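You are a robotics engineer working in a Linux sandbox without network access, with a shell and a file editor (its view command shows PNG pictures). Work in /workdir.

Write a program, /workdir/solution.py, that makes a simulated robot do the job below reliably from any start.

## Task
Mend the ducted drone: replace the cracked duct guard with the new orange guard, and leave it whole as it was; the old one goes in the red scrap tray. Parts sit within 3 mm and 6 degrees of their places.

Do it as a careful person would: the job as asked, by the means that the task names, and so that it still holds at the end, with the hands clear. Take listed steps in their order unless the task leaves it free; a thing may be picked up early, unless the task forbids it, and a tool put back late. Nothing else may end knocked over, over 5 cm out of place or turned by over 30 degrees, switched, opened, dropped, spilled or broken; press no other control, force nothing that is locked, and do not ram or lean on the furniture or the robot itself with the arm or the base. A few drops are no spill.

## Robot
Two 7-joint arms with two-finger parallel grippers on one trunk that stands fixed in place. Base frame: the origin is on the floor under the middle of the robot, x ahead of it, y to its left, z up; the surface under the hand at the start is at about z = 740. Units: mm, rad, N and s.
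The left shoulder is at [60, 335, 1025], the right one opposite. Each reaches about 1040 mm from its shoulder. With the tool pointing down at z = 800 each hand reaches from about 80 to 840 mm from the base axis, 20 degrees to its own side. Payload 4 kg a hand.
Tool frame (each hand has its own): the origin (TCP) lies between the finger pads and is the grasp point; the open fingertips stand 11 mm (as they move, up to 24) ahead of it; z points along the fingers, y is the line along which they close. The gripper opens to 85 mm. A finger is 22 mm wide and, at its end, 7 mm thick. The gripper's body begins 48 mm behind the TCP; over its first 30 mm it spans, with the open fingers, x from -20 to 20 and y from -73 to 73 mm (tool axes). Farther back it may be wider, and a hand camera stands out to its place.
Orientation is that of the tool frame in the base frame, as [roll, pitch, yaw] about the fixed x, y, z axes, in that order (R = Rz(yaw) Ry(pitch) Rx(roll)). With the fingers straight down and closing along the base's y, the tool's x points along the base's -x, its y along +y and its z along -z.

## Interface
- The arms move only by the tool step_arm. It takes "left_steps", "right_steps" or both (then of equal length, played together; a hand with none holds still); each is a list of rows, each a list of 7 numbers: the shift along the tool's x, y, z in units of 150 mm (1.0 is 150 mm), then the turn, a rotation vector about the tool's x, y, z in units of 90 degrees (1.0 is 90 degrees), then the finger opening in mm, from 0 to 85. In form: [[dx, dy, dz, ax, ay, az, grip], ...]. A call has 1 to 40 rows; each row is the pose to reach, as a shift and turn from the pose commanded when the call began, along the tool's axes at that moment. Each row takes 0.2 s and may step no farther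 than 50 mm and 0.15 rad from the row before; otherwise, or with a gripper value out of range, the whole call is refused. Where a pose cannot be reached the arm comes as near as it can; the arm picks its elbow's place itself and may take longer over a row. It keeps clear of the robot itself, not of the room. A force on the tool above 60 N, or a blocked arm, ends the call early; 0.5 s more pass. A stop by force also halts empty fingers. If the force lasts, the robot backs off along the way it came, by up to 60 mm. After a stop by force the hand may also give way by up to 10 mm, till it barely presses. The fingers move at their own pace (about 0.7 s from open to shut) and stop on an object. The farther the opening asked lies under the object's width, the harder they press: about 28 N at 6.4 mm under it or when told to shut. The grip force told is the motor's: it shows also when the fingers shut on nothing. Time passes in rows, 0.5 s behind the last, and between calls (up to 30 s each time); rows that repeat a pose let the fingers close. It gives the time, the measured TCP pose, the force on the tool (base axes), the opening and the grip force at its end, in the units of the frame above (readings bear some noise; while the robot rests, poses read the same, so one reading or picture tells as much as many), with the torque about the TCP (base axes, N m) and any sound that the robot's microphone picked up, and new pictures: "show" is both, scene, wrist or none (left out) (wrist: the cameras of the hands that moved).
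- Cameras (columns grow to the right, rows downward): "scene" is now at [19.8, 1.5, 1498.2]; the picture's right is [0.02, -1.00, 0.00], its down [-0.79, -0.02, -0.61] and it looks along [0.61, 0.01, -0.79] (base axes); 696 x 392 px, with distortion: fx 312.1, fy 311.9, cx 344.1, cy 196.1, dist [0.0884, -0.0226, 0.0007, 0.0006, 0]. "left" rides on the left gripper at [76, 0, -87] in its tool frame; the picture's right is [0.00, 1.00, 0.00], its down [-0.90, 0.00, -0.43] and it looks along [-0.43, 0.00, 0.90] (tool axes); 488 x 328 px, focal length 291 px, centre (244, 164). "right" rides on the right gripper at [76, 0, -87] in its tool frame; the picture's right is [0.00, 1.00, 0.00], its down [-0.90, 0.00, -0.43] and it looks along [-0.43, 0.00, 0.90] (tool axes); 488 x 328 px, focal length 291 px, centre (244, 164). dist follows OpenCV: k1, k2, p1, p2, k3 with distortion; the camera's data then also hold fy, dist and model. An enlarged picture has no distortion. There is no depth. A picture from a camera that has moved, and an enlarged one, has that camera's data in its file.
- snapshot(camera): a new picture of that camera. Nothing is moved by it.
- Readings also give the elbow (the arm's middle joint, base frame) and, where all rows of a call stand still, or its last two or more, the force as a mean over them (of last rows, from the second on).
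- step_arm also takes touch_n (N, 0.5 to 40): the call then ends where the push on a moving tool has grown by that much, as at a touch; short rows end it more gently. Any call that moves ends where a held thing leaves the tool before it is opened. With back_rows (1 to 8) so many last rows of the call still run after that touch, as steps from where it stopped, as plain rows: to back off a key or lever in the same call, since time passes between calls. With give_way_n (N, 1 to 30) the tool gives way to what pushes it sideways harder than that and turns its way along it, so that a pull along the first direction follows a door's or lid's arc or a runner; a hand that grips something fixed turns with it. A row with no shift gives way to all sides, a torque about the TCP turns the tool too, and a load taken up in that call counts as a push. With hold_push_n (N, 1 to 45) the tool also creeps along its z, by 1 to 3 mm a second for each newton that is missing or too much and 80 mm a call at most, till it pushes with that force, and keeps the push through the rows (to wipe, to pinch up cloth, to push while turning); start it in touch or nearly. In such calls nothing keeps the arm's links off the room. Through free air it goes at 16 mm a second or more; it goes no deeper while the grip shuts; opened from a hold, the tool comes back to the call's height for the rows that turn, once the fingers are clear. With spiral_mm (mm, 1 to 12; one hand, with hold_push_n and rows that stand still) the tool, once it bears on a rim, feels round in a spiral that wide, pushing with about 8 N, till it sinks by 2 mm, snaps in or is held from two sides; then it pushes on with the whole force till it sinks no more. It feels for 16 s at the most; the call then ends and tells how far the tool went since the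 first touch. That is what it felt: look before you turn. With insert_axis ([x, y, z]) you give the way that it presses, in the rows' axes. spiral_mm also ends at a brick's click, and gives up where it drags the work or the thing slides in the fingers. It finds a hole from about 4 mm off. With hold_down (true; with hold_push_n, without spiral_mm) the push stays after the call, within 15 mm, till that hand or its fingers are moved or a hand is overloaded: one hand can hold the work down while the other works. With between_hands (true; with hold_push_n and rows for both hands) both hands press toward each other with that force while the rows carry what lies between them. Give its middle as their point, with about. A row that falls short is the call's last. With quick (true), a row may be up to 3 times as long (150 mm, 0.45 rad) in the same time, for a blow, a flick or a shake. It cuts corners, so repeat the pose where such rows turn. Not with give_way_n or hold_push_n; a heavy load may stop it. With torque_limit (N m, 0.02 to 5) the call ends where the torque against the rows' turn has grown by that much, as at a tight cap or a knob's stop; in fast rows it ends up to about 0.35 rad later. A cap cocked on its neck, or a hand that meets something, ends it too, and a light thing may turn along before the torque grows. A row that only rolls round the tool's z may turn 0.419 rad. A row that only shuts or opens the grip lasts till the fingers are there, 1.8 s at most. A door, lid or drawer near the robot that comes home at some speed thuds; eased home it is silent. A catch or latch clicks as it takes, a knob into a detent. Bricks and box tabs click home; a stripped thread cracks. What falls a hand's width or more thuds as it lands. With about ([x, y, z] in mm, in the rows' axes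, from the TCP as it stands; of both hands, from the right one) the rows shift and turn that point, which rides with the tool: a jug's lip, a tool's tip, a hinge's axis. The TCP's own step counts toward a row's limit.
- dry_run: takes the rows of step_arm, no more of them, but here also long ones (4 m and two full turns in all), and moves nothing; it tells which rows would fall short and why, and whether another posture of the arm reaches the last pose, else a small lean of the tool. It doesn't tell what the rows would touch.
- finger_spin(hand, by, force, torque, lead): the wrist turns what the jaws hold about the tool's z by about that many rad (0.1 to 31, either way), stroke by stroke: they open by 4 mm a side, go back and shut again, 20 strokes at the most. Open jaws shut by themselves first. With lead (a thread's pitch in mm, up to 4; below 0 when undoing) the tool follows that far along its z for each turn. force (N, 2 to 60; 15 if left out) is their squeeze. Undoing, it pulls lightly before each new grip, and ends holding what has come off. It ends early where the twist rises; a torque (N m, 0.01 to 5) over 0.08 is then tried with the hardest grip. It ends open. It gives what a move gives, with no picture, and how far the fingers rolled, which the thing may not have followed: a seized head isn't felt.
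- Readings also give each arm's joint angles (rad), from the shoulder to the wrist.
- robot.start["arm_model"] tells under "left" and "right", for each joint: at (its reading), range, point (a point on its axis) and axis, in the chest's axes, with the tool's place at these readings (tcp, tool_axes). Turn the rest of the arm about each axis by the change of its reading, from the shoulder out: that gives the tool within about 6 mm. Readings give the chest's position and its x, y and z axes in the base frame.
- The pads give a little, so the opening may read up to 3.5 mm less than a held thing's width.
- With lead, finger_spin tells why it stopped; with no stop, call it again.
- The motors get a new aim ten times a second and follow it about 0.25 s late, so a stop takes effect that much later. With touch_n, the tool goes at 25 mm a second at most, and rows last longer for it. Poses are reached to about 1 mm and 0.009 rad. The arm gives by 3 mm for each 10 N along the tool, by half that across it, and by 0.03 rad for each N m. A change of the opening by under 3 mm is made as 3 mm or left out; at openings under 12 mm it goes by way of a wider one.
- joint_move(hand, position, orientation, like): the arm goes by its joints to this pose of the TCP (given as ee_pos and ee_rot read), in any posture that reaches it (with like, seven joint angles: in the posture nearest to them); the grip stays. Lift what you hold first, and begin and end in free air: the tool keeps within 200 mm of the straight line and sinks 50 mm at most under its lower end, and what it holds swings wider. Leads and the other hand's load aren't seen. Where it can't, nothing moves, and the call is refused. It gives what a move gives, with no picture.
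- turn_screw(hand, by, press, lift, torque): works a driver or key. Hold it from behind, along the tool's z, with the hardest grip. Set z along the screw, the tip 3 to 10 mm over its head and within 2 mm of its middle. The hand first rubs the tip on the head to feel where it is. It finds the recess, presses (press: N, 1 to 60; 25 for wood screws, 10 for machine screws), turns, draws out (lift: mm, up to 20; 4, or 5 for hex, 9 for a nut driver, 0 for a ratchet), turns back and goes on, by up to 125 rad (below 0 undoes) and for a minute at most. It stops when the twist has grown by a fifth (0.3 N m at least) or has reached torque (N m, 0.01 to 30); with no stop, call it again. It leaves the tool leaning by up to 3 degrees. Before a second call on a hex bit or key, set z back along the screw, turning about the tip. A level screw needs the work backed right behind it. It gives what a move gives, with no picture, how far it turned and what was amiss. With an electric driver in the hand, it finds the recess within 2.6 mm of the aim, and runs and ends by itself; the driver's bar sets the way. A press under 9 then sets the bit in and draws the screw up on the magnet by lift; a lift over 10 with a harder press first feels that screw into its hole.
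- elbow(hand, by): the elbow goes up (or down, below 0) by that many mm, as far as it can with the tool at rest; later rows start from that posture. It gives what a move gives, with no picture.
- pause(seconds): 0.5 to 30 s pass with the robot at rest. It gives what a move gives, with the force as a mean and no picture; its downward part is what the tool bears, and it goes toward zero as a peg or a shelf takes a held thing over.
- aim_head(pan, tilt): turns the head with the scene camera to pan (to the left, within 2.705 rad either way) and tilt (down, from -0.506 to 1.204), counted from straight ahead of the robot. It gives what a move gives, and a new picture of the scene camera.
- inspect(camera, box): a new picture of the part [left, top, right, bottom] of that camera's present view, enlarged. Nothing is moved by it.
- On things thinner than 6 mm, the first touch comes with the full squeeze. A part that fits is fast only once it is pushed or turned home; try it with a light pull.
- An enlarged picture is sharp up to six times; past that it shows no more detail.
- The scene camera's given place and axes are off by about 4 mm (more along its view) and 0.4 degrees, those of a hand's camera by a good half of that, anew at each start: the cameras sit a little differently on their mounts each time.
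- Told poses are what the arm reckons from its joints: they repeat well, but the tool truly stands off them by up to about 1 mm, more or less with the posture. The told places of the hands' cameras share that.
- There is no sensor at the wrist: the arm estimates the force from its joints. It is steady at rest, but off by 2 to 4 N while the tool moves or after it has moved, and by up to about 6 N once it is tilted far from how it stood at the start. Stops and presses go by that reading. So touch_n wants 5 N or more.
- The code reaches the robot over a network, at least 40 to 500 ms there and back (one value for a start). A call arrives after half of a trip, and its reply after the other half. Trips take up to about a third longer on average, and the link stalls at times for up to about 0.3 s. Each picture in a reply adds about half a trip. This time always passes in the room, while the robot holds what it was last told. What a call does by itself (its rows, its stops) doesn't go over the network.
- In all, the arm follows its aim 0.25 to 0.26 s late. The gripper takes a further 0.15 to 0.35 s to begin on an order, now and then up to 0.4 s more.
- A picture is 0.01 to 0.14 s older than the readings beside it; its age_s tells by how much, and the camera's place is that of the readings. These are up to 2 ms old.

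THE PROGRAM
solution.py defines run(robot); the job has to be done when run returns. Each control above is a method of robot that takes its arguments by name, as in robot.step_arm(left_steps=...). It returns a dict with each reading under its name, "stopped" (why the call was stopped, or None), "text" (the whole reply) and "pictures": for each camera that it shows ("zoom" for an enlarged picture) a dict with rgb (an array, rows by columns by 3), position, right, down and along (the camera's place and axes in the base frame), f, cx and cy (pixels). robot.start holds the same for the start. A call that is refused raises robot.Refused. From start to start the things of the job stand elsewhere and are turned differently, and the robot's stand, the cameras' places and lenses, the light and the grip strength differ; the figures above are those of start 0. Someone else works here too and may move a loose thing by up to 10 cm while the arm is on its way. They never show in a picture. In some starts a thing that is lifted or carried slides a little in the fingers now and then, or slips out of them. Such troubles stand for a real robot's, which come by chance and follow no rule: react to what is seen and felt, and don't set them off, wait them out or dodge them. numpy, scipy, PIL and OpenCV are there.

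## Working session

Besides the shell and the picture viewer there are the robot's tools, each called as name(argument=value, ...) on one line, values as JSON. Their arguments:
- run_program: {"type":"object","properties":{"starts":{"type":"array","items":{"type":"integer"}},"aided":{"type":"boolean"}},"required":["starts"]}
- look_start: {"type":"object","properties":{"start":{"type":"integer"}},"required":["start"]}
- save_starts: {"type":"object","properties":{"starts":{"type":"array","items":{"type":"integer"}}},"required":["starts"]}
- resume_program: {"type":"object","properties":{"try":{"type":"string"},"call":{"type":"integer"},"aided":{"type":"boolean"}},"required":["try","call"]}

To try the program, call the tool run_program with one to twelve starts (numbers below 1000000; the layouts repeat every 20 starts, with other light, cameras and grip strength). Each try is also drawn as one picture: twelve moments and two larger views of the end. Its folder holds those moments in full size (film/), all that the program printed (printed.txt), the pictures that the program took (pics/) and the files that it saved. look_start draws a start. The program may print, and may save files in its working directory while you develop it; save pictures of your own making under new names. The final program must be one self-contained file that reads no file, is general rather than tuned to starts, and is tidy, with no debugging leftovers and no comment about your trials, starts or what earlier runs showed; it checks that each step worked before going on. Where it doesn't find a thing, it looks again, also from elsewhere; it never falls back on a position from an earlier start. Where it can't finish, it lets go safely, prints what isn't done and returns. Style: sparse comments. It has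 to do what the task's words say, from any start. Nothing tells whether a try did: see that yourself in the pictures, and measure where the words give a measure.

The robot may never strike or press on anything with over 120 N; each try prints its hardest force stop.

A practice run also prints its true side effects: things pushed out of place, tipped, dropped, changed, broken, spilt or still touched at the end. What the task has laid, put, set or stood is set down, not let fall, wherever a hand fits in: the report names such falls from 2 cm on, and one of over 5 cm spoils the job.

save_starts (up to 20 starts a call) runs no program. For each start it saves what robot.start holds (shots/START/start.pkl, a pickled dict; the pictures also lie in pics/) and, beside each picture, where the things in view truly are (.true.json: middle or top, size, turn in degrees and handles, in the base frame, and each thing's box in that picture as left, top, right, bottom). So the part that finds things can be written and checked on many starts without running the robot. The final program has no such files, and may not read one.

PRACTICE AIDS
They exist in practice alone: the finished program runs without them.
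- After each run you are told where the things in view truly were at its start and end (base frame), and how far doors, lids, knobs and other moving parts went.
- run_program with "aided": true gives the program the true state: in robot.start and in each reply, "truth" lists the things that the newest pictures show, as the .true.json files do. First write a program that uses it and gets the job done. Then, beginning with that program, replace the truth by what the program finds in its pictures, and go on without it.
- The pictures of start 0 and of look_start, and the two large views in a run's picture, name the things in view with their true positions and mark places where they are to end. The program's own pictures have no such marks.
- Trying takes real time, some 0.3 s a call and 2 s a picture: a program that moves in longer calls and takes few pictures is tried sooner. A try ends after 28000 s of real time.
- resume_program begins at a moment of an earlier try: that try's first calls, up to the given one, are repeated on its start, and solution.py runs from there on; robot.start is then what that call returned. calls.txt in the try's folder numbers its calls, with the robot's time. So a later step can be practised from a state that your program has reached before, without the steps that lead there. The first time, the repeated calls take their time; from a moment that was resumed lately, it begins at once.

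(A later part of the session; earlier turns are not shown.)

View /tmp/m0.png

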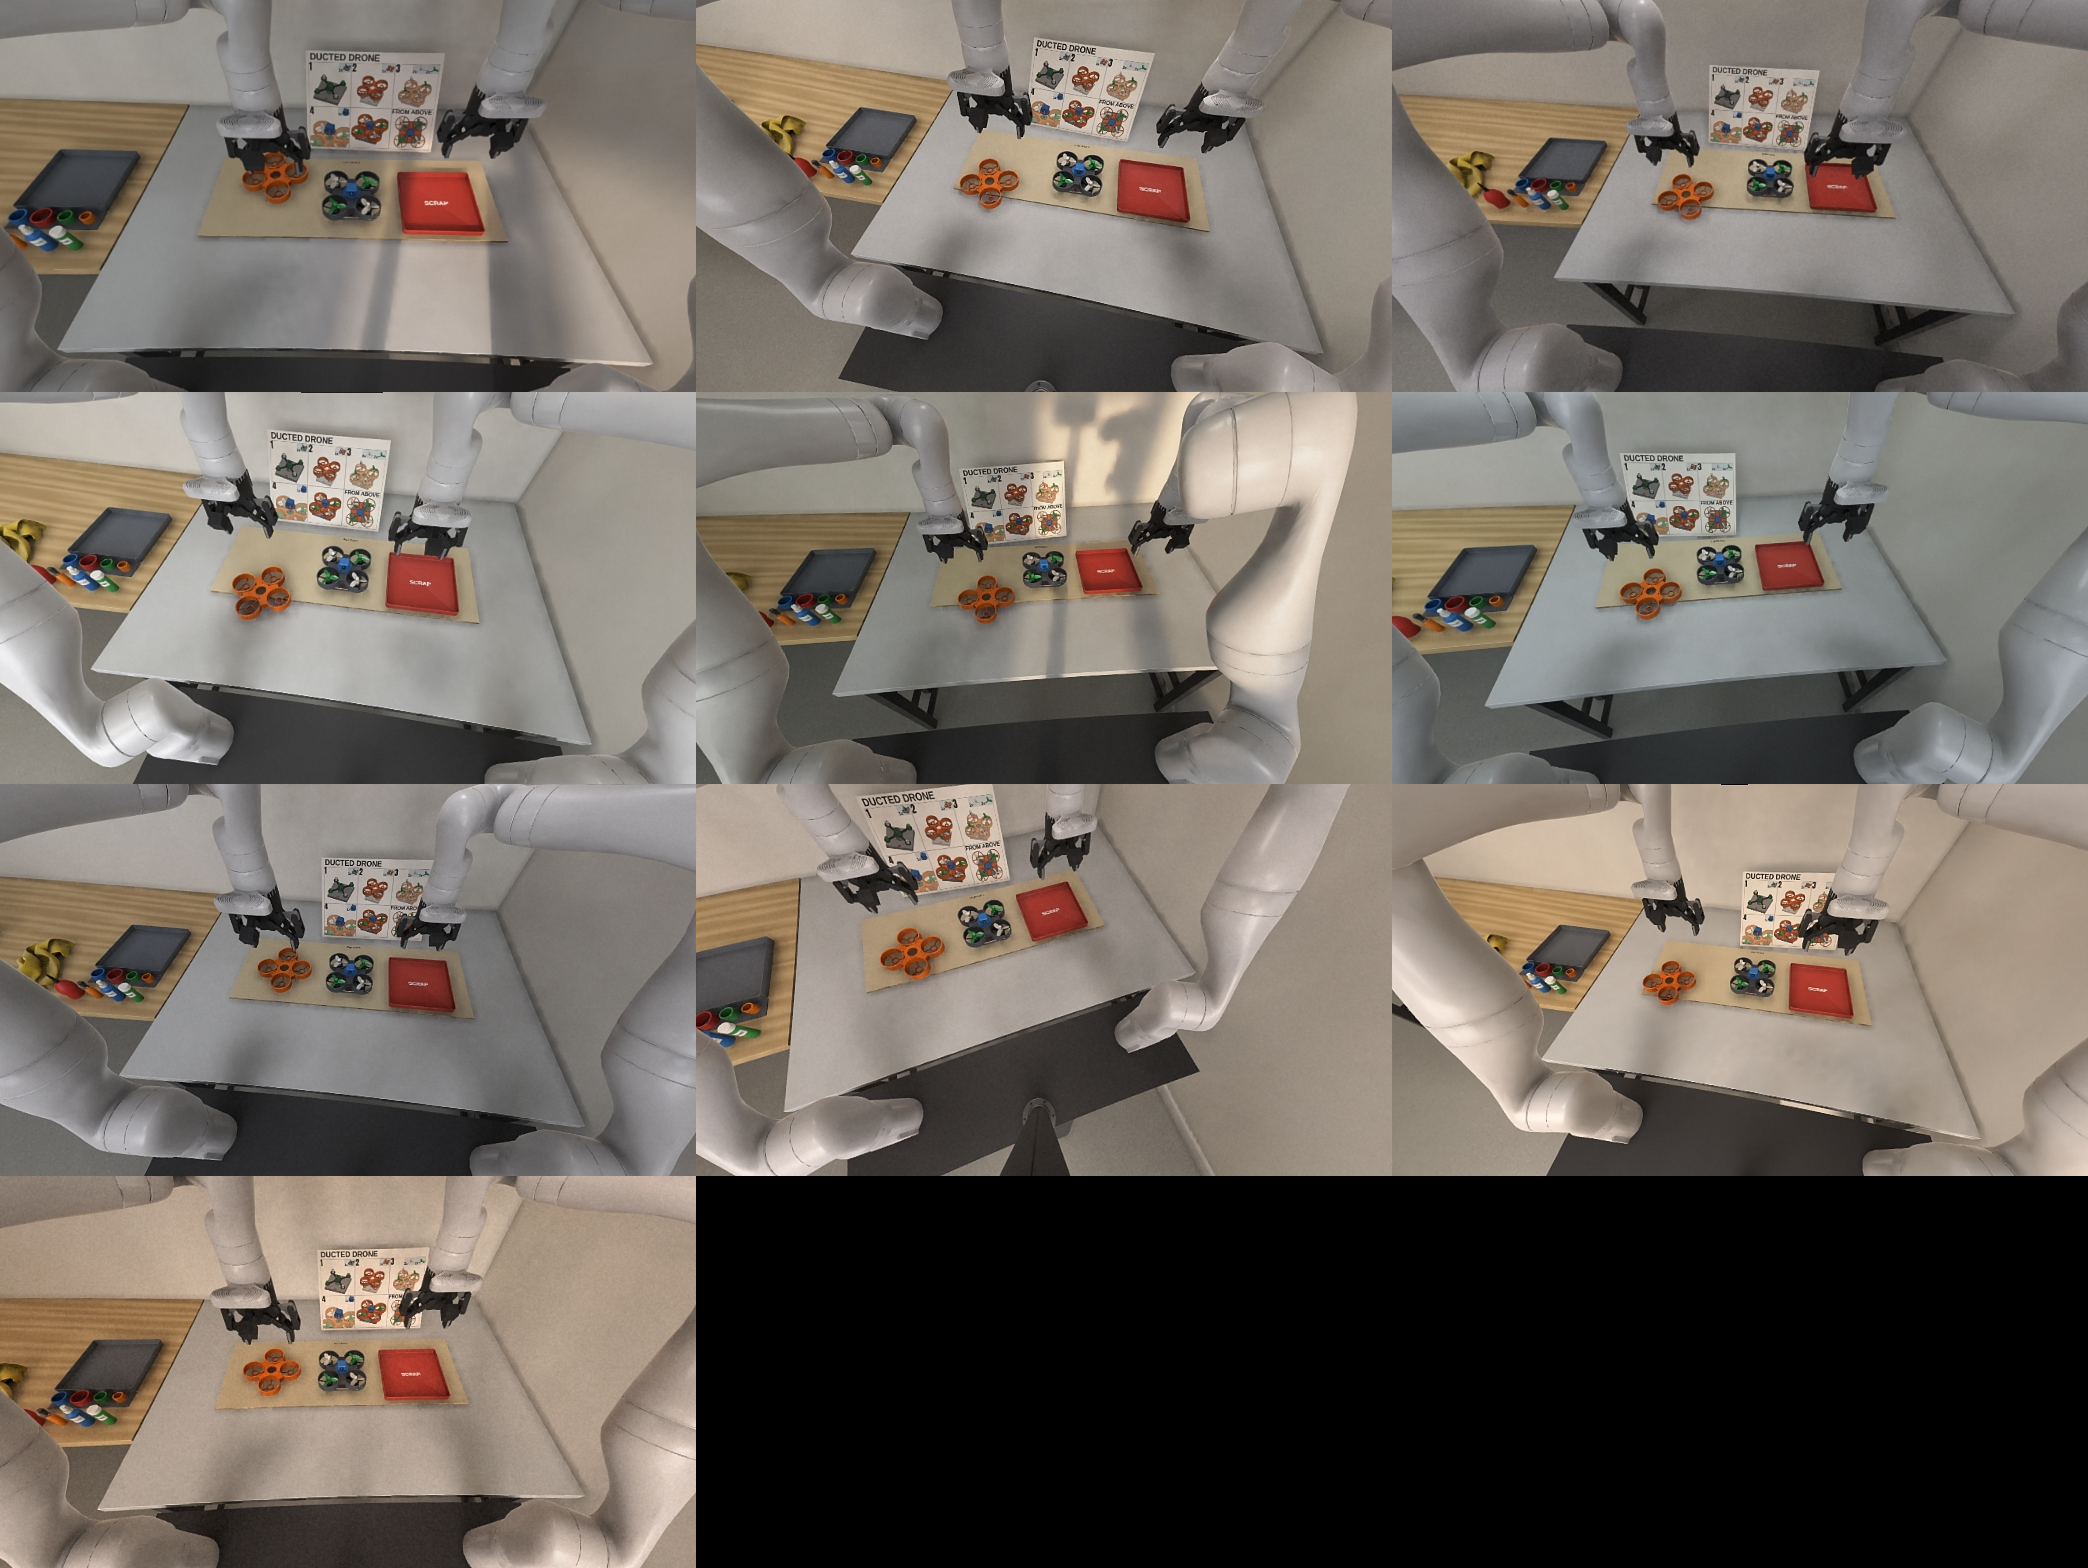

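```bash
mkdir -p /workdir/dev; cd /workdir; cat > dev/base.py <<'EOF'
import numpy as np, cv2, pickle
from scipy.spatial.transform import Rotation as Rot

def rpy(r): return Rot.from_euler('xyz', r).as_matrix()
def down(yaw=0.0, lean=0.0):
    return Rot.from_euler('z', yaw).as_matrix() @ Rot.from_euler('y', lean).as_matrix() @ np.diag([-1.,1,-1])

class Arm:
    def __init__(s, robot, name, st):
        s.r, s.name = robot, name
        s.p = np.array(st[name+'_ee_pos'], float); s.R = rpy(st[name+'_ee_rot']); s.grip = 85.0
        s.last = st
    def rows(s, p, R, grip, step=45.0, turn=0.14):
        d = s.R.T @ (np.array(p, float)-s.p); rv = Rot.from_matrix(s.R.T @ R).as_rotvec()
        n = max(1, int(np.ceil(max(np.linalg.norm(d)/step, np.linalg.norm(rv)/turn))))
        return [list(d*k/n/150)+list(rv*k/n/(np.pi/2))+[grip] for k in range(1, n+1)]
    def go(s, p=None, R=None, grip=None, step=45.0, hold=0, **kw):
        p = s.p if p is None else np.array(p, float); R = s.R if R is None else R
        grip = s.grip if grip is None else grip
        rows = s.rows(p, R, grip, step)
        rows += [rows[-1]]*hold
        rows=[[float(x) for x in r] for r in rows]
        o = s.r.step_arm(**{s.name+'_steps': rows}, **kw)
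        s.grip = grip; s.last = o
        if o['stopped'] or 'hold_push_n' in kw or 'give_way_n' in kw:
            s.p = np.array(o[s.name+'_ee_pos'], float); s.R = rpy(o[s.name+'_ee_rot'])
        else:
            s.p, s.R = p, R
        n=s.name
        print(n, 't', o['time'], 'cmd', np.round(p,1), 'pos', o[n+'_ee_pos'], 'rot', o[n+'_ee_rot'], 'F', o[n+'_wrist_force'], 'T', o[n+'_torque'], 'open', o[n+'_opening'], 'gf', o[n+'_gripper_force'], 'stop', o['stopped'])
        extra=[l for l in o['text'].split('\n') if not l.startswith(('left_','right_','time','chest','head'))]
        if extra: print('    ', extra)
        return o
def keep(name, pic):
    pickle.dump(pic, open(name+'.pkl','wb'))
    cv2.imwrite(name+'.png', pic['rgb'][:,:,::-1])
EOF
cat dev/base.py > solution.py; cat >> solution.py <<'EOF'
def run(robot):
    st = robot.start
    L, R = Arm(robot,'left',st), Arm(robot,'right',st)
    o = robot.inspect(camera='scene', box=[300,45,450,160]); print(o['text'])
    o = robot.inspect(camera='scene', box=[300,60,380,115])
    o = robot.inspect(camera='scene', box=[370,55,450,110])
    o = robot.inspect(camera='scene', box=[300,100,380,155])
    o = robot.inspect(camera='scene', box=[370,100,450,155])
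    o = robot.inspect(camera='scene', box=[310,160,395,230])
    R.go([570,-10,930], show='wrist')
    o = robot.inspect(camera='right', box=[122,40,366,204])
    R.go([570,-10,870], show='wrist')
    R.go([500,-10,880], down(0,-0.5), show='wrist')
    o = robot.inspect(camera='right', box=[122,40,366,204])
    R.go([450,-10,850], down(0,-0.9), show='wrist')
    o = robot.inspect(camera='right', box=[122,82,366,246])
    R.go([600,-10,950], down(0,-0.8), show='wrist')
    R.go([485,-244,1040], down(0))
    L.go([664,227,870], show='wrist')
    o = robot.inspect(camera='left', box=[122,82,366,246])
    L.go([600,227,850], down(0,-0.5), show='wrist')
EOF
```

```text
(no output)
```

run_program(starts=[0], aided=true)

```text
start 0: the program ran to its end; ended at 20 s after 18 calls; force stops 0; side effects: none; picture: runs/002_start0/film.png
truly, at the start (base frame, mm): orange guard middle [664.0, 227.0, 760.0], turned -121.0 degrees; green propeller middle [615.0, -62.0, 803.0], turned -90.0 degrees; white propeller middle [615.0, 28.0, 803.0], turned -90.0 degrees; green propeller middle [525.0, 28.0, 803.0], turned -90.0 degrees; white propeller middle [525.0, -62.0, 803.0], turned -90.0 degrees; blue camera canopy middle [570.0, -10.0, 815.0], turned -90.0 degrees; cracked duct guard middle [570.0, -10.0, 793.0], turned -90.0 degrees; red scrap tray top [575.0, -260.0, 752.0], turned -90.0 degrees; red scrap tray middle [575.0, -260.0, 759.0], turned -90.0 degrees; ducted drone middle [570.0, -10.0, 778.0], turned -90.0 degrees; beige repair board middle [605.0, -10.0, 744.0], turned -90.0 degrees
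truly, at the end (base frame, mm): orange guard middle [664.0, 227.0, 760.0], turned -121.0 degrees; green propeller middle [615.0, -62.0, 803.0], turned -90.0 degrees; white propeller middle [615.0, 28.0, 803.0], turned -90.0 degrees; green propeller middle [525.0, 28.0, 803.0], turned -90.0 degrees; white propeller middle [525.0, -62.0, 803.0], turned -90.0 degrees; blue camera canopy middle [570.0, -10.0, 815.0], turned -90.0 degrees; cracked duct guard middle [570.0, -10.0, 793.0], turned -90.0 degrees; red scrap tray top [575.0, -260.0, 752.0], turned -90.0 degrees; ducted drone middle [570.0, -10.0, 778.0], turned -90.0 degrees; beige repair board middle [605.0, -10.0, 744.0], turned -90.0 degrees; red scrap tray middle [575.0, -260.0, 759.0], turned -90.0 degrees; drone leaflet middle [900.0, -71.0, 873.0], turned -92.0 degrees
3.46 times; it has an f, cx and cy of its own
right t 4.7 cmd [570. -10. 930.] pos [570.6, -10.4, 930.8] rot [3.14, 0.003, 3.141] F [0.9, -0.4, 0.5] T [0.04, 0.06, 0.05] open 85.3 gf 0.1 stop None
     ["right joints allow a turn about the tool's z of: [5.934, -1.047]"]
right t 7.0 cmd [570. -10. 870.] pos [570.4, -10.0, 870.4] rot [3.14, 0.003, 3.14] F [0.4, 0.8, -2.0] T [-0.17, -0.05, -0.08] open 85.3 gf 0.0 stop None
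     ["right joints allow a turn about the tool's z of: [6.109, -1.047]"]
right t 8.8 cmd [500. -10. 880.] pos [500.1, -10.1, 880.5] rot [3.14, 0.499, -3.14] F [2.3, 0.8, 0.2] T [-0.07, 0.15, 0.02] open 85.3 gf 0.0 stop None
     ["right joints allow a turn about the tool's z of: [6.283, -1.745]"]
right t 11.2 cmd [450. -10. 850.] pos [450.2, -9.7, 850.6] rot [3.142, 0.897, 3.14] F [2.2, 0.3, -0.2] T [0.01, 0.23, -0.02] open 85.3 gf 0.1 stop None
     ["right joints allow a turn about the tool's z of: [3.491, -2.793]"]
right t 13.5 cmd [600. -10. 950.] pos [599.8, -10.4, 950.2] rot [-3.141, 0.799, 3.138] F [1.7, 0.2, 0.5] T [-0.13, 0.22, 0.01] open 85.3 gf 0.0 stop None
     ["right joints allow a turn about the tool's z of: [6.283, -1.745]"]
right t 15.8 cmd [ 485. -244. 1040.] pos [484.8, -244.2, 1040.4] rot [3.138, 0.004, -3.136] F [-0.1, -1.4, -1.7] T [0.22, -0.04, -0.08] open 85.3 gf 0.0 stop None
     ["right joints allow a turn about the tool's z of: [6.109, -1.047]"]
left t 17.9 cmd [664. 227. 870.] pos [664.3, 227.1, 870.0] rot [3.142, -0.003, 3.141] F [-2.6, 2.7, -1.9] T [-0.23, -0.38, 0.02] open 85.3 gf 0.1 stop None
     ["left joints allow a turn about the tool's z of: [0.524, -6.283]"]
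left t 20.1 cmd [600. 227. 850.] pos [600.1, 227.4, 850.4] rot [3.14, 0.501, 3.137] F [-0.3, 1.7, -1.6] T [0.03, -0.24, 0.06] open 85.3 gf 0.1 stop None
     ["left joints allow a turn about the tool's z of: [1.396, -6.283]"]
```

```bash
cd /workdir; ls runs/002_start0 runs/002_start0/pics; cat runs/002_start0/calls.txt; head -20 runs/002_start0/printed.txt; python3 -c "
from PIL import Image; import glob
for f in sorted(glob.glob('runs/002_start0/pics/*.png')): print(f, Image.open(f).size)"
```

```text
runs/002_start0:
calls.txt
film
film.png
pics
printed.txt
solution.py

runs/002_start0/pics:
000_left.json
000_left.png
000_right.json
000_right.png
000_scene.json
000_scene.png
001_zoom.json
001_zoom.png
002_zoom.json
002_zoom.png
003_zoom.json
003_zoom.png
004_zoom.json
004_zoom.png
005_zoom.json
005_zoom.png
006_zoom.json
006_zoom.png
007_right.json
007_right.png
008_zoom.json
008_zoom.png
009_right.json
009_right.png
011_right.json
011_right.png
012_zoom.json
012_zoom.png
013_right.json
013_right.png
014_zoom.json
014_zoom.png
015_right.json
015_right.png
018_left.json
018_left.png
019_zoom.json
019_zoom.png
020_left.json
020_left.png
1 0.1 s inspect
2 0.5 s inspect
3 0.8 s inspect
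4 1.1 s inspect
5 1.4 s inspect
6 1.7 s inspect
7 4.7 s step_arm
8 5.0 s inspect
9 7.0 s step_arm
10 8.8 s step_arm
11 9.1 s inspect
12 11.2 s step_arm
13 11.5 s inspect
14 13.5 s step_arm
15 15.8 s step_arm
16 17.9 s step_arm
17 18.2 s inspect
18 20.1 s step_arm
3.46 times; it has an f, cx and cy of its own
right t 4.7 cmd [570. -10. 930.] pos [570.6, -10.4, 930.8] rot [3.14, 0.003, 3.141] F [0.9, -0.4, 0.5] T [0.04, 0.06, 0.05] open 85.3 gf 0.1 stop None
     ["right joints allow a turn about the tool's z of: [5.934, -1.047]"]
right t 7.0 cmd [570. -10. 870.] pos [570.4, -10.0, 870.4] rot [3.14, 0.003, 3.14] F [0.4, 0.8, -2.0] T [-0.17, -0.05, -0.08] open 85.3 gf 0.0 stop None
     ["right joints allow a turn about the tool's z of: [6.109, -1.047]"]
right t 8.8 cmd [500. -10. 880.] pos [500.1, -10.1, 880.5] rot [3.14, 0.499, -3.14] F [2.3, 0.8, 0.2] T [-0.07, 0.15, 0.02] open 85.3 gf 0.0 stop None
     ["right joints allow a turn about the tool's z of: [6.283, -1.745]"]
right t 11.2 cmd [450. -10. 850.] pos [450.2, -9.7, 850.6] rot [3.142, 0.897, 3.14] F [2.2, 0.3, -0.2] T [0.01, 0.23, -0.02] open 85.3 gf 0.1 stop None
     ["right joints allow a turn about the tool's z of: [3.491, -2.793]"]
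right t 13.5 cmd [600. -10. 950.] pos [599.8, -10.4, 950.2] rot [-3.141, 0.799, 3.138] F [1.7, 0.2, 0.5] T [-0.13, 0.22, 0.01] open 85.3 gf 0.0 stop None
     ["right joints allow a turn about the tool's z of: [6.283, -1.745]"]
right t 15.8 cmd [ 485. -244. 1040.] pos [484.8, -244.2, 1040.4] rot [3.138, 0.004, -3.136] F [-0.1, -1.4, -1.7] T [0.22, -0.04, -0.08] open 85.3 gf 0.0 stop None
     ["right joints allow a turn about the tool's z of: [6.109, -1.047]"]
left t 17.9 cmd [664. 227. 870.] pos [664.3, 227.1, 870.0] rot [3.142, -0.003, 3.141] F [-2.6, 2.7, -1.9] T [-0.23, -0.38, 0.02] open 85.3 gf 0.1 stop None
     ["left joints allow a turn about the tool's z of: [0.524, -6.283]"]
left t 20.1 cmd [600. 227. 850.] pos [600.1, 227.4, 850.4] rot [3.14, 0.501, 3.137] F [-0.3, 1.7, -1.6] T [0.03, -0.24, 0.06] open 85.3 gf 0.1 stop None
     ["left joints allow a turn about the tool's z of: [1.396, -6.283]"]
runs/002_start0/pics/000_left.png (488, 328)
runs/002_start0/pics/000_right.png (488, 328)
runs/002_start0/pics/000_scene.png (696, 392)
runs/002_start0/pics/001_zoom.png (696, 390)
runs/002_start0/pics/002_zoom.png (696, 390)
runs/002_start0/pics/003_zoom.png (696, 390)
runs/002_start0/pics/004_zoom.png (696, 390)
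runs/002_start0/pics/005_zoom.png (696, 390)
runs/002_start0/pics/006_zoom.png (696, 390)
runs/002_start0/pics/007_right.png (488, 328)
runs/002_start0/pics/008_zoom.png (488, 328)
runs/002_start0/pics/009_right.png (488, 328)
runs/002_start0/pics/011_right.png (488, 328)
runs/002_start0/pics/012_zoom.png (488, 328)
runs/002_start0/pics/013_right.png (488, 328)
runs/002_start0/pics/014_zoom.png (488, 328)
runs/002_start0/pics/015_right.png (488, 328)
runs/002_start0/pics/018_left.png (488, 328)
runs/002_start0/pics/019_zoom.png (488, 328)
runs/002_start0/pics/020_left.png (488, 328)
```

```bash
cd /workdir; cat > dev/mont.py <<'EOF'
import sys
from PIL import Image, ImageDraw
# usage: mont.py out cols scale files...
out, cols, sc = sys.argv[1], int(sys.argv[2]), float(sys.argv[3])
fs = sys.argv[4:]
ims=[Image.open(f).convert('RGB') for f in fs]
ims=[i.resize((int(i.width*sc),int(i.height*sc)),Image.LANCZOS) for i in ims]
W=max(i.width for i in ims); H=max(i.height for i in ims)
m=Image.new('RGB',(W*cols,H*((len(ims)+cols-1)//cols)))
for k,i in enumerate(ims):
    ImageDraw.Draw(i).text((2,2),'/'.join(fs[k].split('/')[-3:]).replace('pics/',''),fill=(255,255,0))
    m.paste(i,((k%cols)*W,(k//cols)*H))
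m.save(out)
EOF
P=runs/002_start0/pics; python3 dev/mont.py /tmp/a.png 2 1.2 $P/00[1-6]_zoom.png;  python3 dev/mont.py /tmp/b.png 3 1.3 $P/00[7-9]*.png $P/01*.png
```

```text
(no output)
```

View /tmp/a.png

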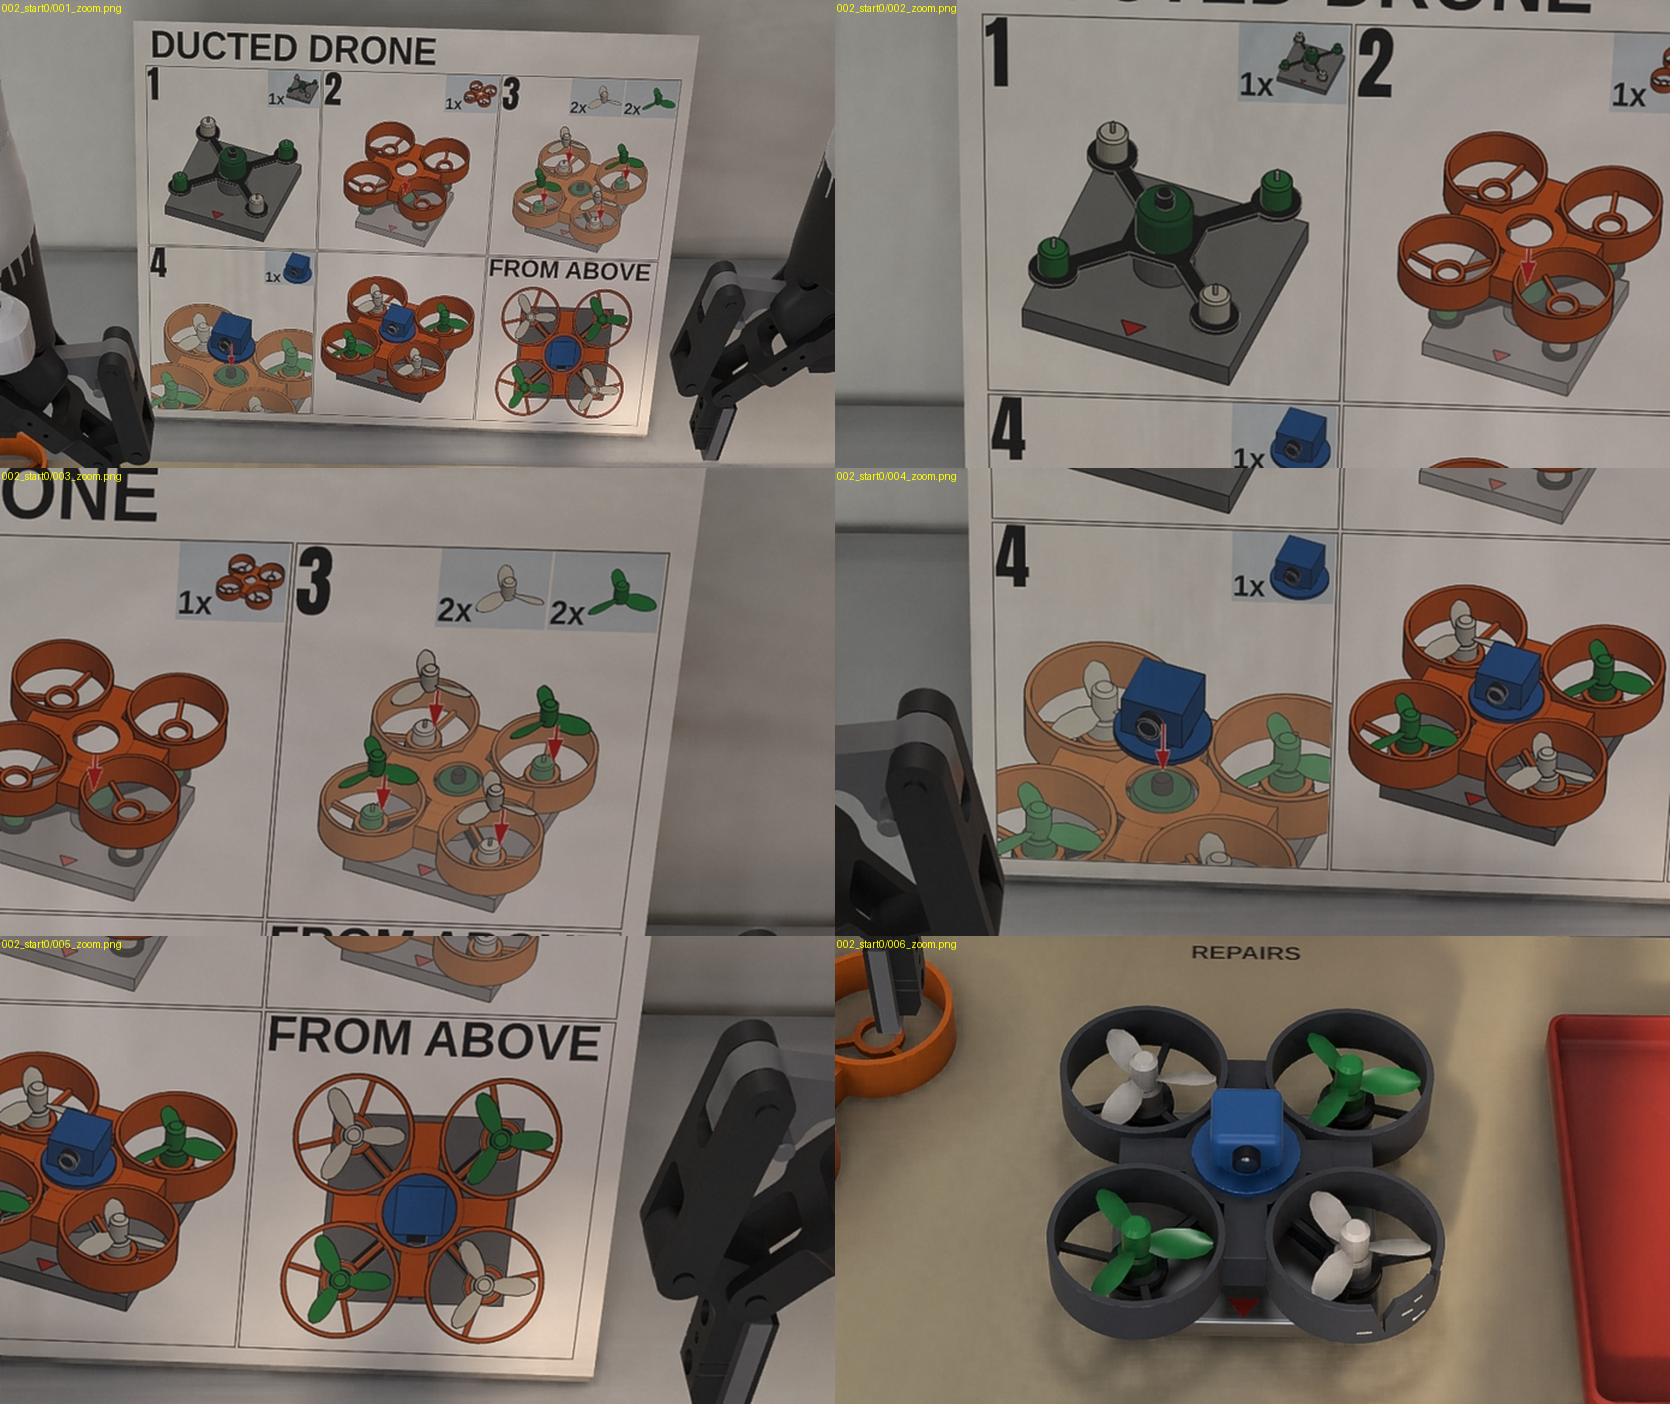

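View /tmp/b.png

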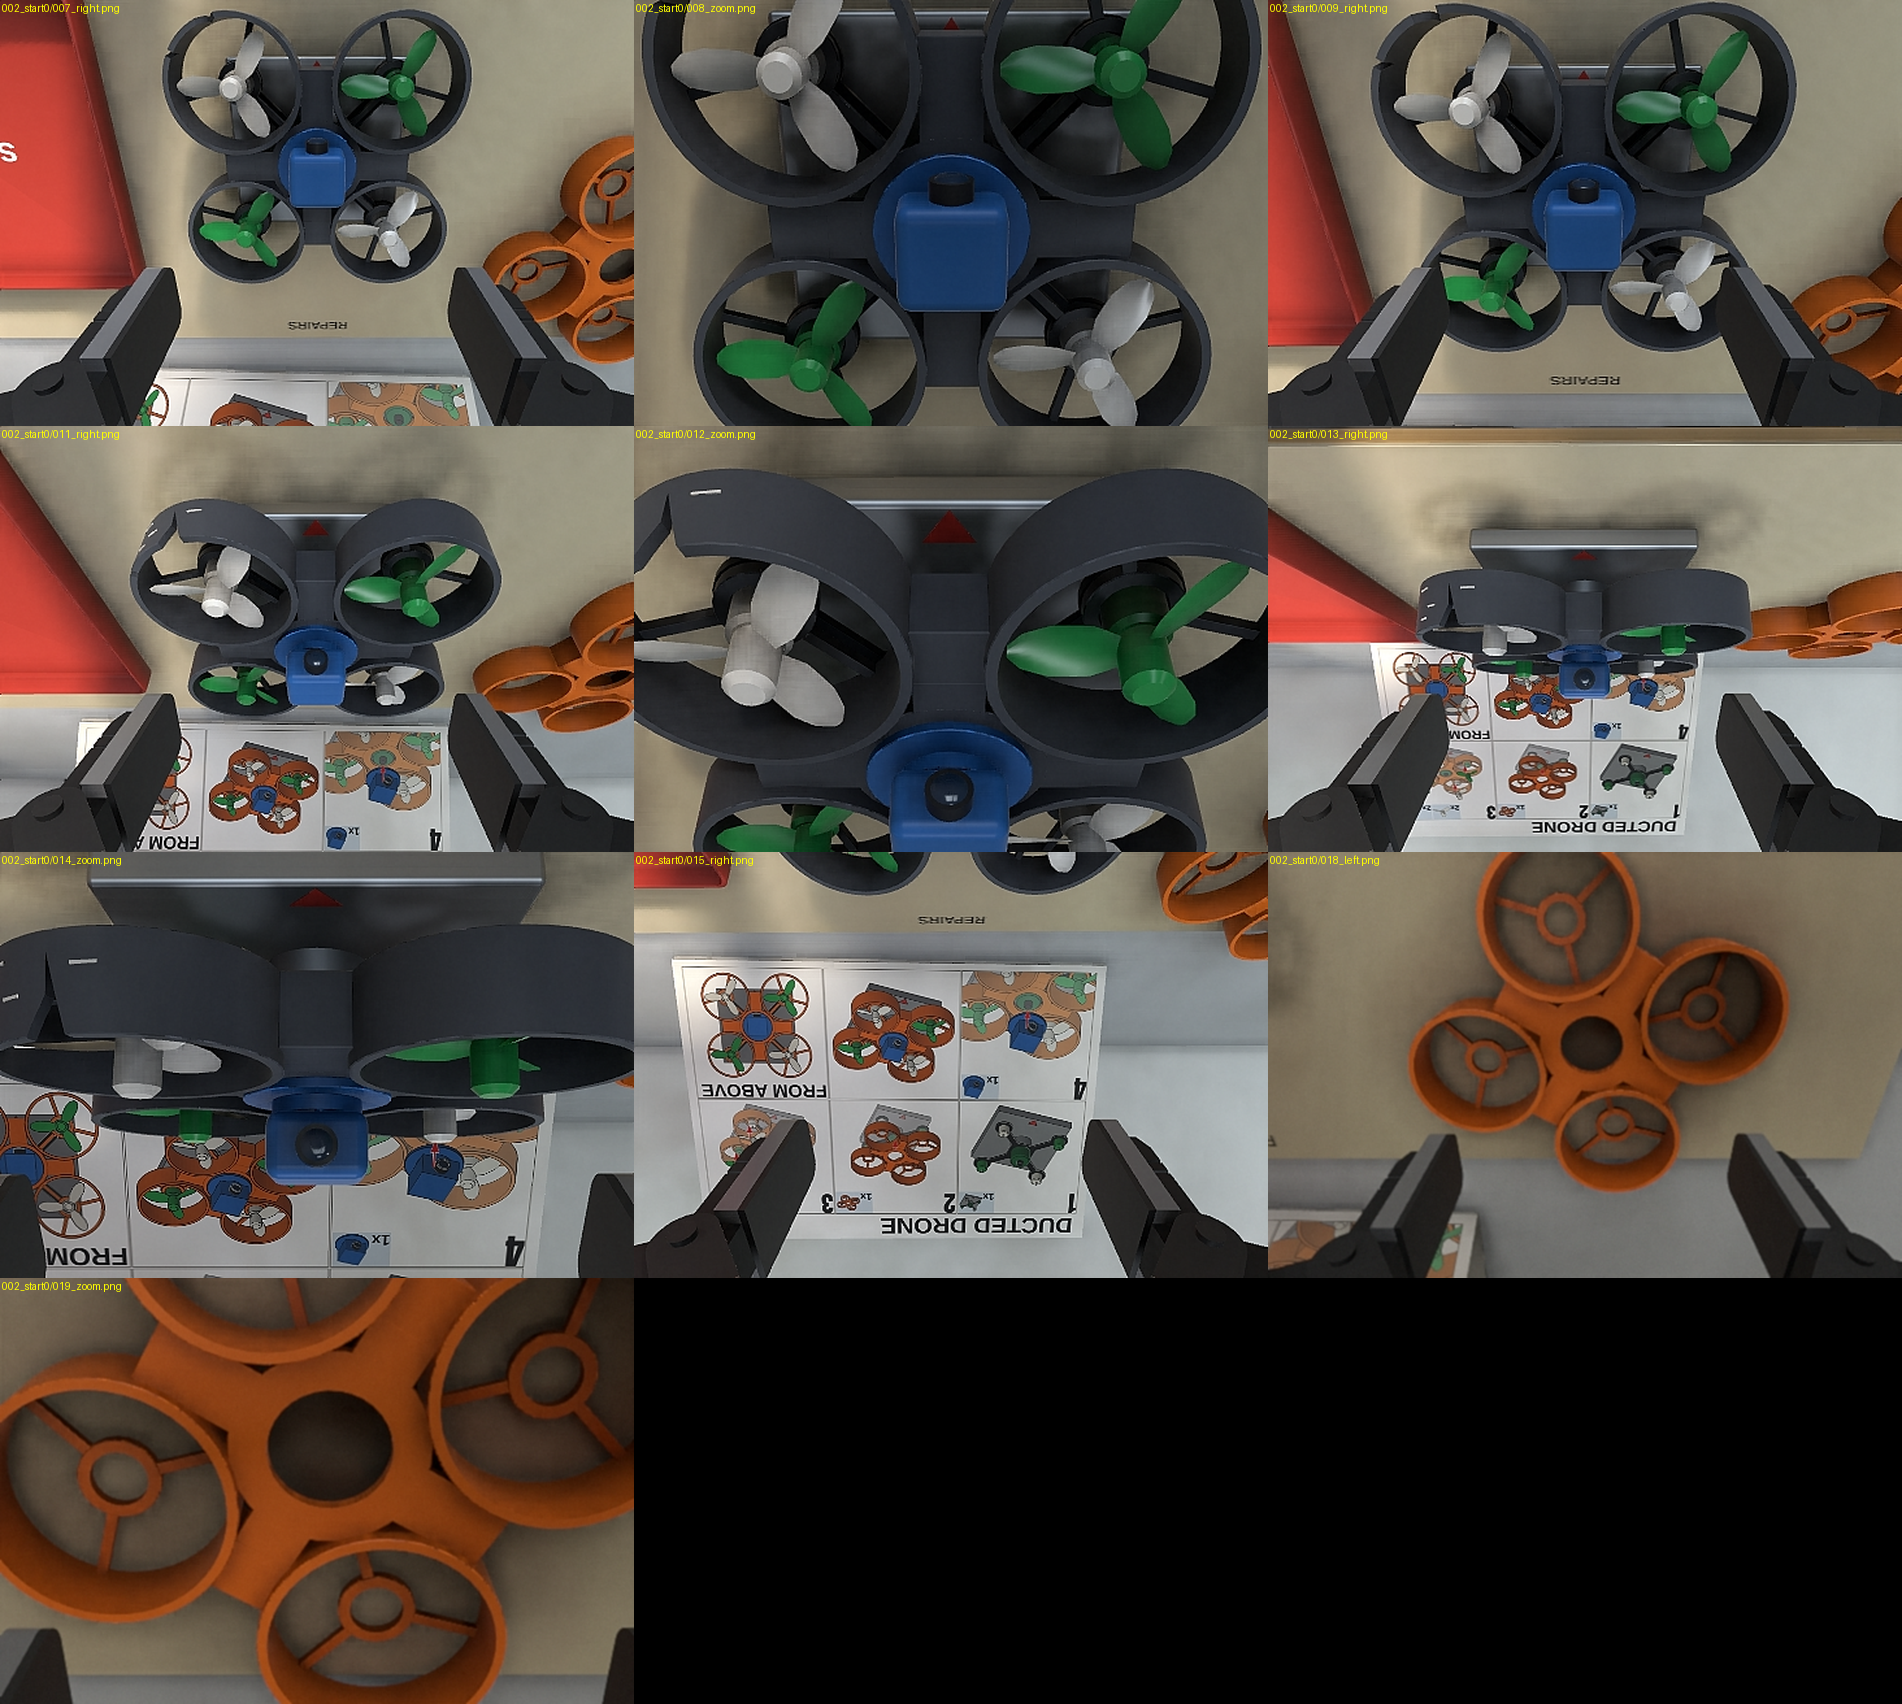

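```bash
cd /workdir; cat > dev/vis.py <<'EOF'
import json, numpy as np, cv2
def load(f):
    p=json.load(open(f.replace('.png','.json')))
    p={k:(np.array(v) if isinstance(v,list) else v) for k,v in p.items()}
    p['rgb']=cv2.imread(f)[:,:,::-1].copy(); return p
def proj(p,X):
    d=np.asarray(X,float)-p['position']
    z=d@p['along']; return np.stack([p['cx']+p['f']*(d@p['right'])/z, p['cy']+p['f']*(d@p['down'])/z],-1)
def ray(p,u,v):
    d=p['along']+p['right']*(u-p['cx'])/p['f']+p['down']*(v-p['cy'])/p['f']; return d/np.linalg.norm(d)
def onz(p,u,v,z):
    d=ray(p,u,v); return p['position']+d*(z-p['position'][2])/d[2]
def top(p,c,z,half,res=0.15):
    n=int(2*half/res); g=(np.arange(n)-n/2+.5)*res
    Y,X=np.meshgrid(c[1]-g,c[0]-g)
    uv=proj(p,np.stack([X,Y,np.full_like(X,z)],-1)).astype(np.float32)
    return cv2.remap(p['rgb'],uv[...,0]-.5,uv[...,1]-.5,cv2.INTER_CUBIC)
def grid(im,half,step=10):
    im=im.copy(); n=im.shape[0]
    for k in range(-int(half//step),int(half//step)+1):
        q=int(round(n/2+k*step*n/(2*half)))
        ov=im.copy(); cv2.line(ov,(q,0),(q,n),(255,255,0),1); cv2.line(ov,(0,q),(n,q),(255,255,0),1)
        im=cv2.addWeighted(ov,.35 if k else .8,im,.65 if k else .2,0)
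    return im
def save(f,im): cv2.imwrite(f,np.ascontiguousarray(im[:,:,::-1]))
EOF
cat runs/002_start0/pics/008_zoom.json; echo;  cat runs/002_start0/pics/007_right.json; echo; cat runs/002_start0/pics/006_zoom.json
python3 -c "
import sys; sys.path.insert(0,'dev')
from vis import *
P='runs/002_start0/pics/'
a=grid(top(load(P+'007_right.png'),(570,-10),805,100,0.22),100)
b=grid(top(load(P+'018_left.png'),(664,227),772,110,0.242),110)
save('/tmp/a.png',np.hstack([a,b]))
"
```

```text
{"position": [494.5, -11.5, 1016.3], "right": [0.0008, 1.0, -0.0003], "down": [0.9016, -0.0005, 0.4326], "along": [0.4326, -0.0006, -0.9016], "f": 582.6, "cx": 244.0, "cy": 248.0, "age_s": 0.039}
{"position": [494.6, -11.2, 1016.7], "right": [0.0012, 1.0, 0.0003], "down": [0.9014, -0.0011, 0.4332], "along": [0.4332, -0.0003, -0.9014], "f": 291.3, "cx": 244.0, "cy": 164.0, "age_s": 0.019}
{"position": [19.8, 1.5, 1498.2], "right": [0.0197, -0.9998, 0.0], "down": [-0.7889, -0.0155, -0.6144], "along": [0.6142, 0.0121, -0.789], "f": 1737.4, "cx": 301.4, "cy": 201.0, "age_s": 0.021}
```

View /tmp/a.png

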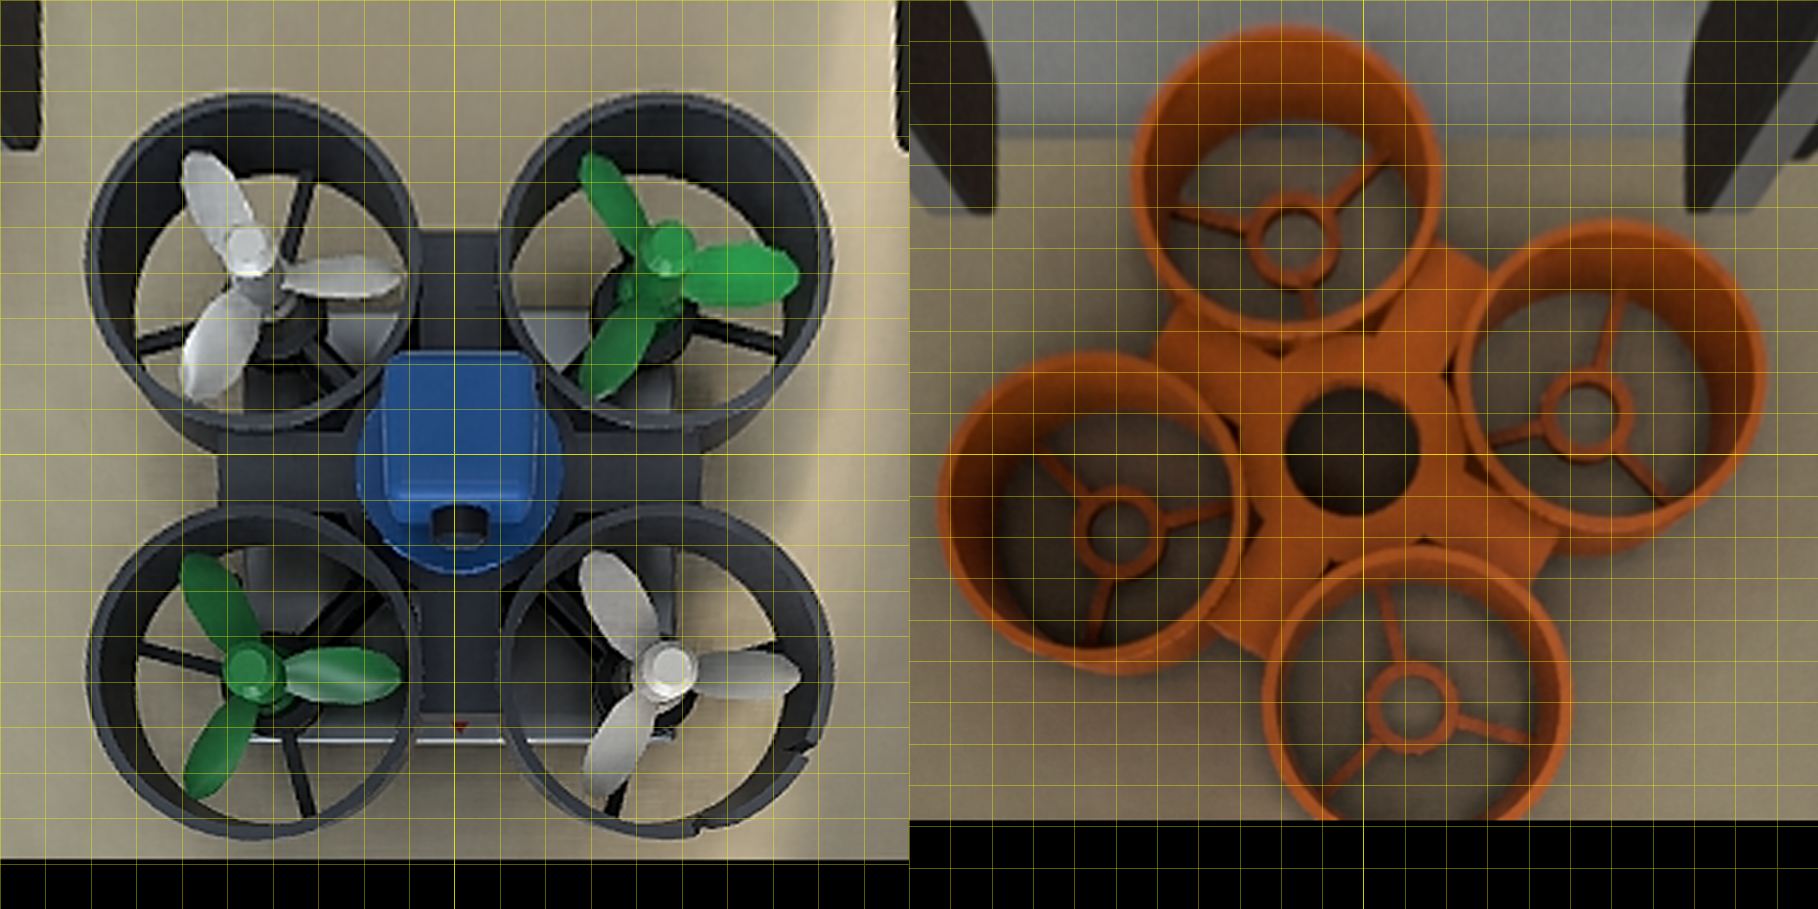

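```bash
cd /workdir; cat dev/base.py > solution.py; cat >> solution.py <<'EOF'
def tr(o):
    for t in o.get('truth',[]) or []:
        if 'tray' in t['name'] or 'board' in t['name']: continue
        print('      ',t['name'],t.get('centre'),t.get('yaw'),t.get('tilt'))
def run(robot):
    st = robot.start
    L, R = Arm(robot,'left',st), Arm(robot,'right',st)
    L.go([430,300,1040])
    R.go([570,-10,900], grip=50)
    R.go([570,-10,832], step=20, show='wrist')
    R.go(grip=20, hold=4, show='wrist')
    for k in range(6):
        R.go(R.p+[0,0,2], hold=2)
    o=R.go([570,-10,890], step=15, show='both'); tr(o)
    robot.inspect(camera='right', box=[122,120,366,284])
    R.go([700,-10,890]); 
    R.go([700,-10,790]); 
    R.go([700,-10,775], touch_n=6, show='wrist')
    R.go(grip=50, hold=3)
    o=R.go([700,-10,900], show='both'); tr(o)
    R.go([525,-55,900], grip=26)
    R.go([525,-55,845], show='wrist')
    R.go([525,-55,827], step=5, touch_n=6, show='wrist')
    R.go(grip=4, hold=4, show='wrist')
    for k in range(6):
        R.go(R.p+[0,0,2], hold=2)
    o=R.go([525,-55,890], step=15, show='both'); tr(o)
    robot.inspect(camera='right', box=[163,150,325,260])
    robot.inspect(camera='scene', box=[310,160,395,230])
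    R.go([430,-55,890]); 
    R.go([430,-55,790]); 
    R.go([430,-55,760], touch_n=6, show='wrist')
    R.go(grip=26, hold=3)
    o=R.go([430,-55,850], show='both'); tr(o)
    robot.inspect(camera='right', box=[163,110,325,220])
EOF
```

```text
(no output)
```

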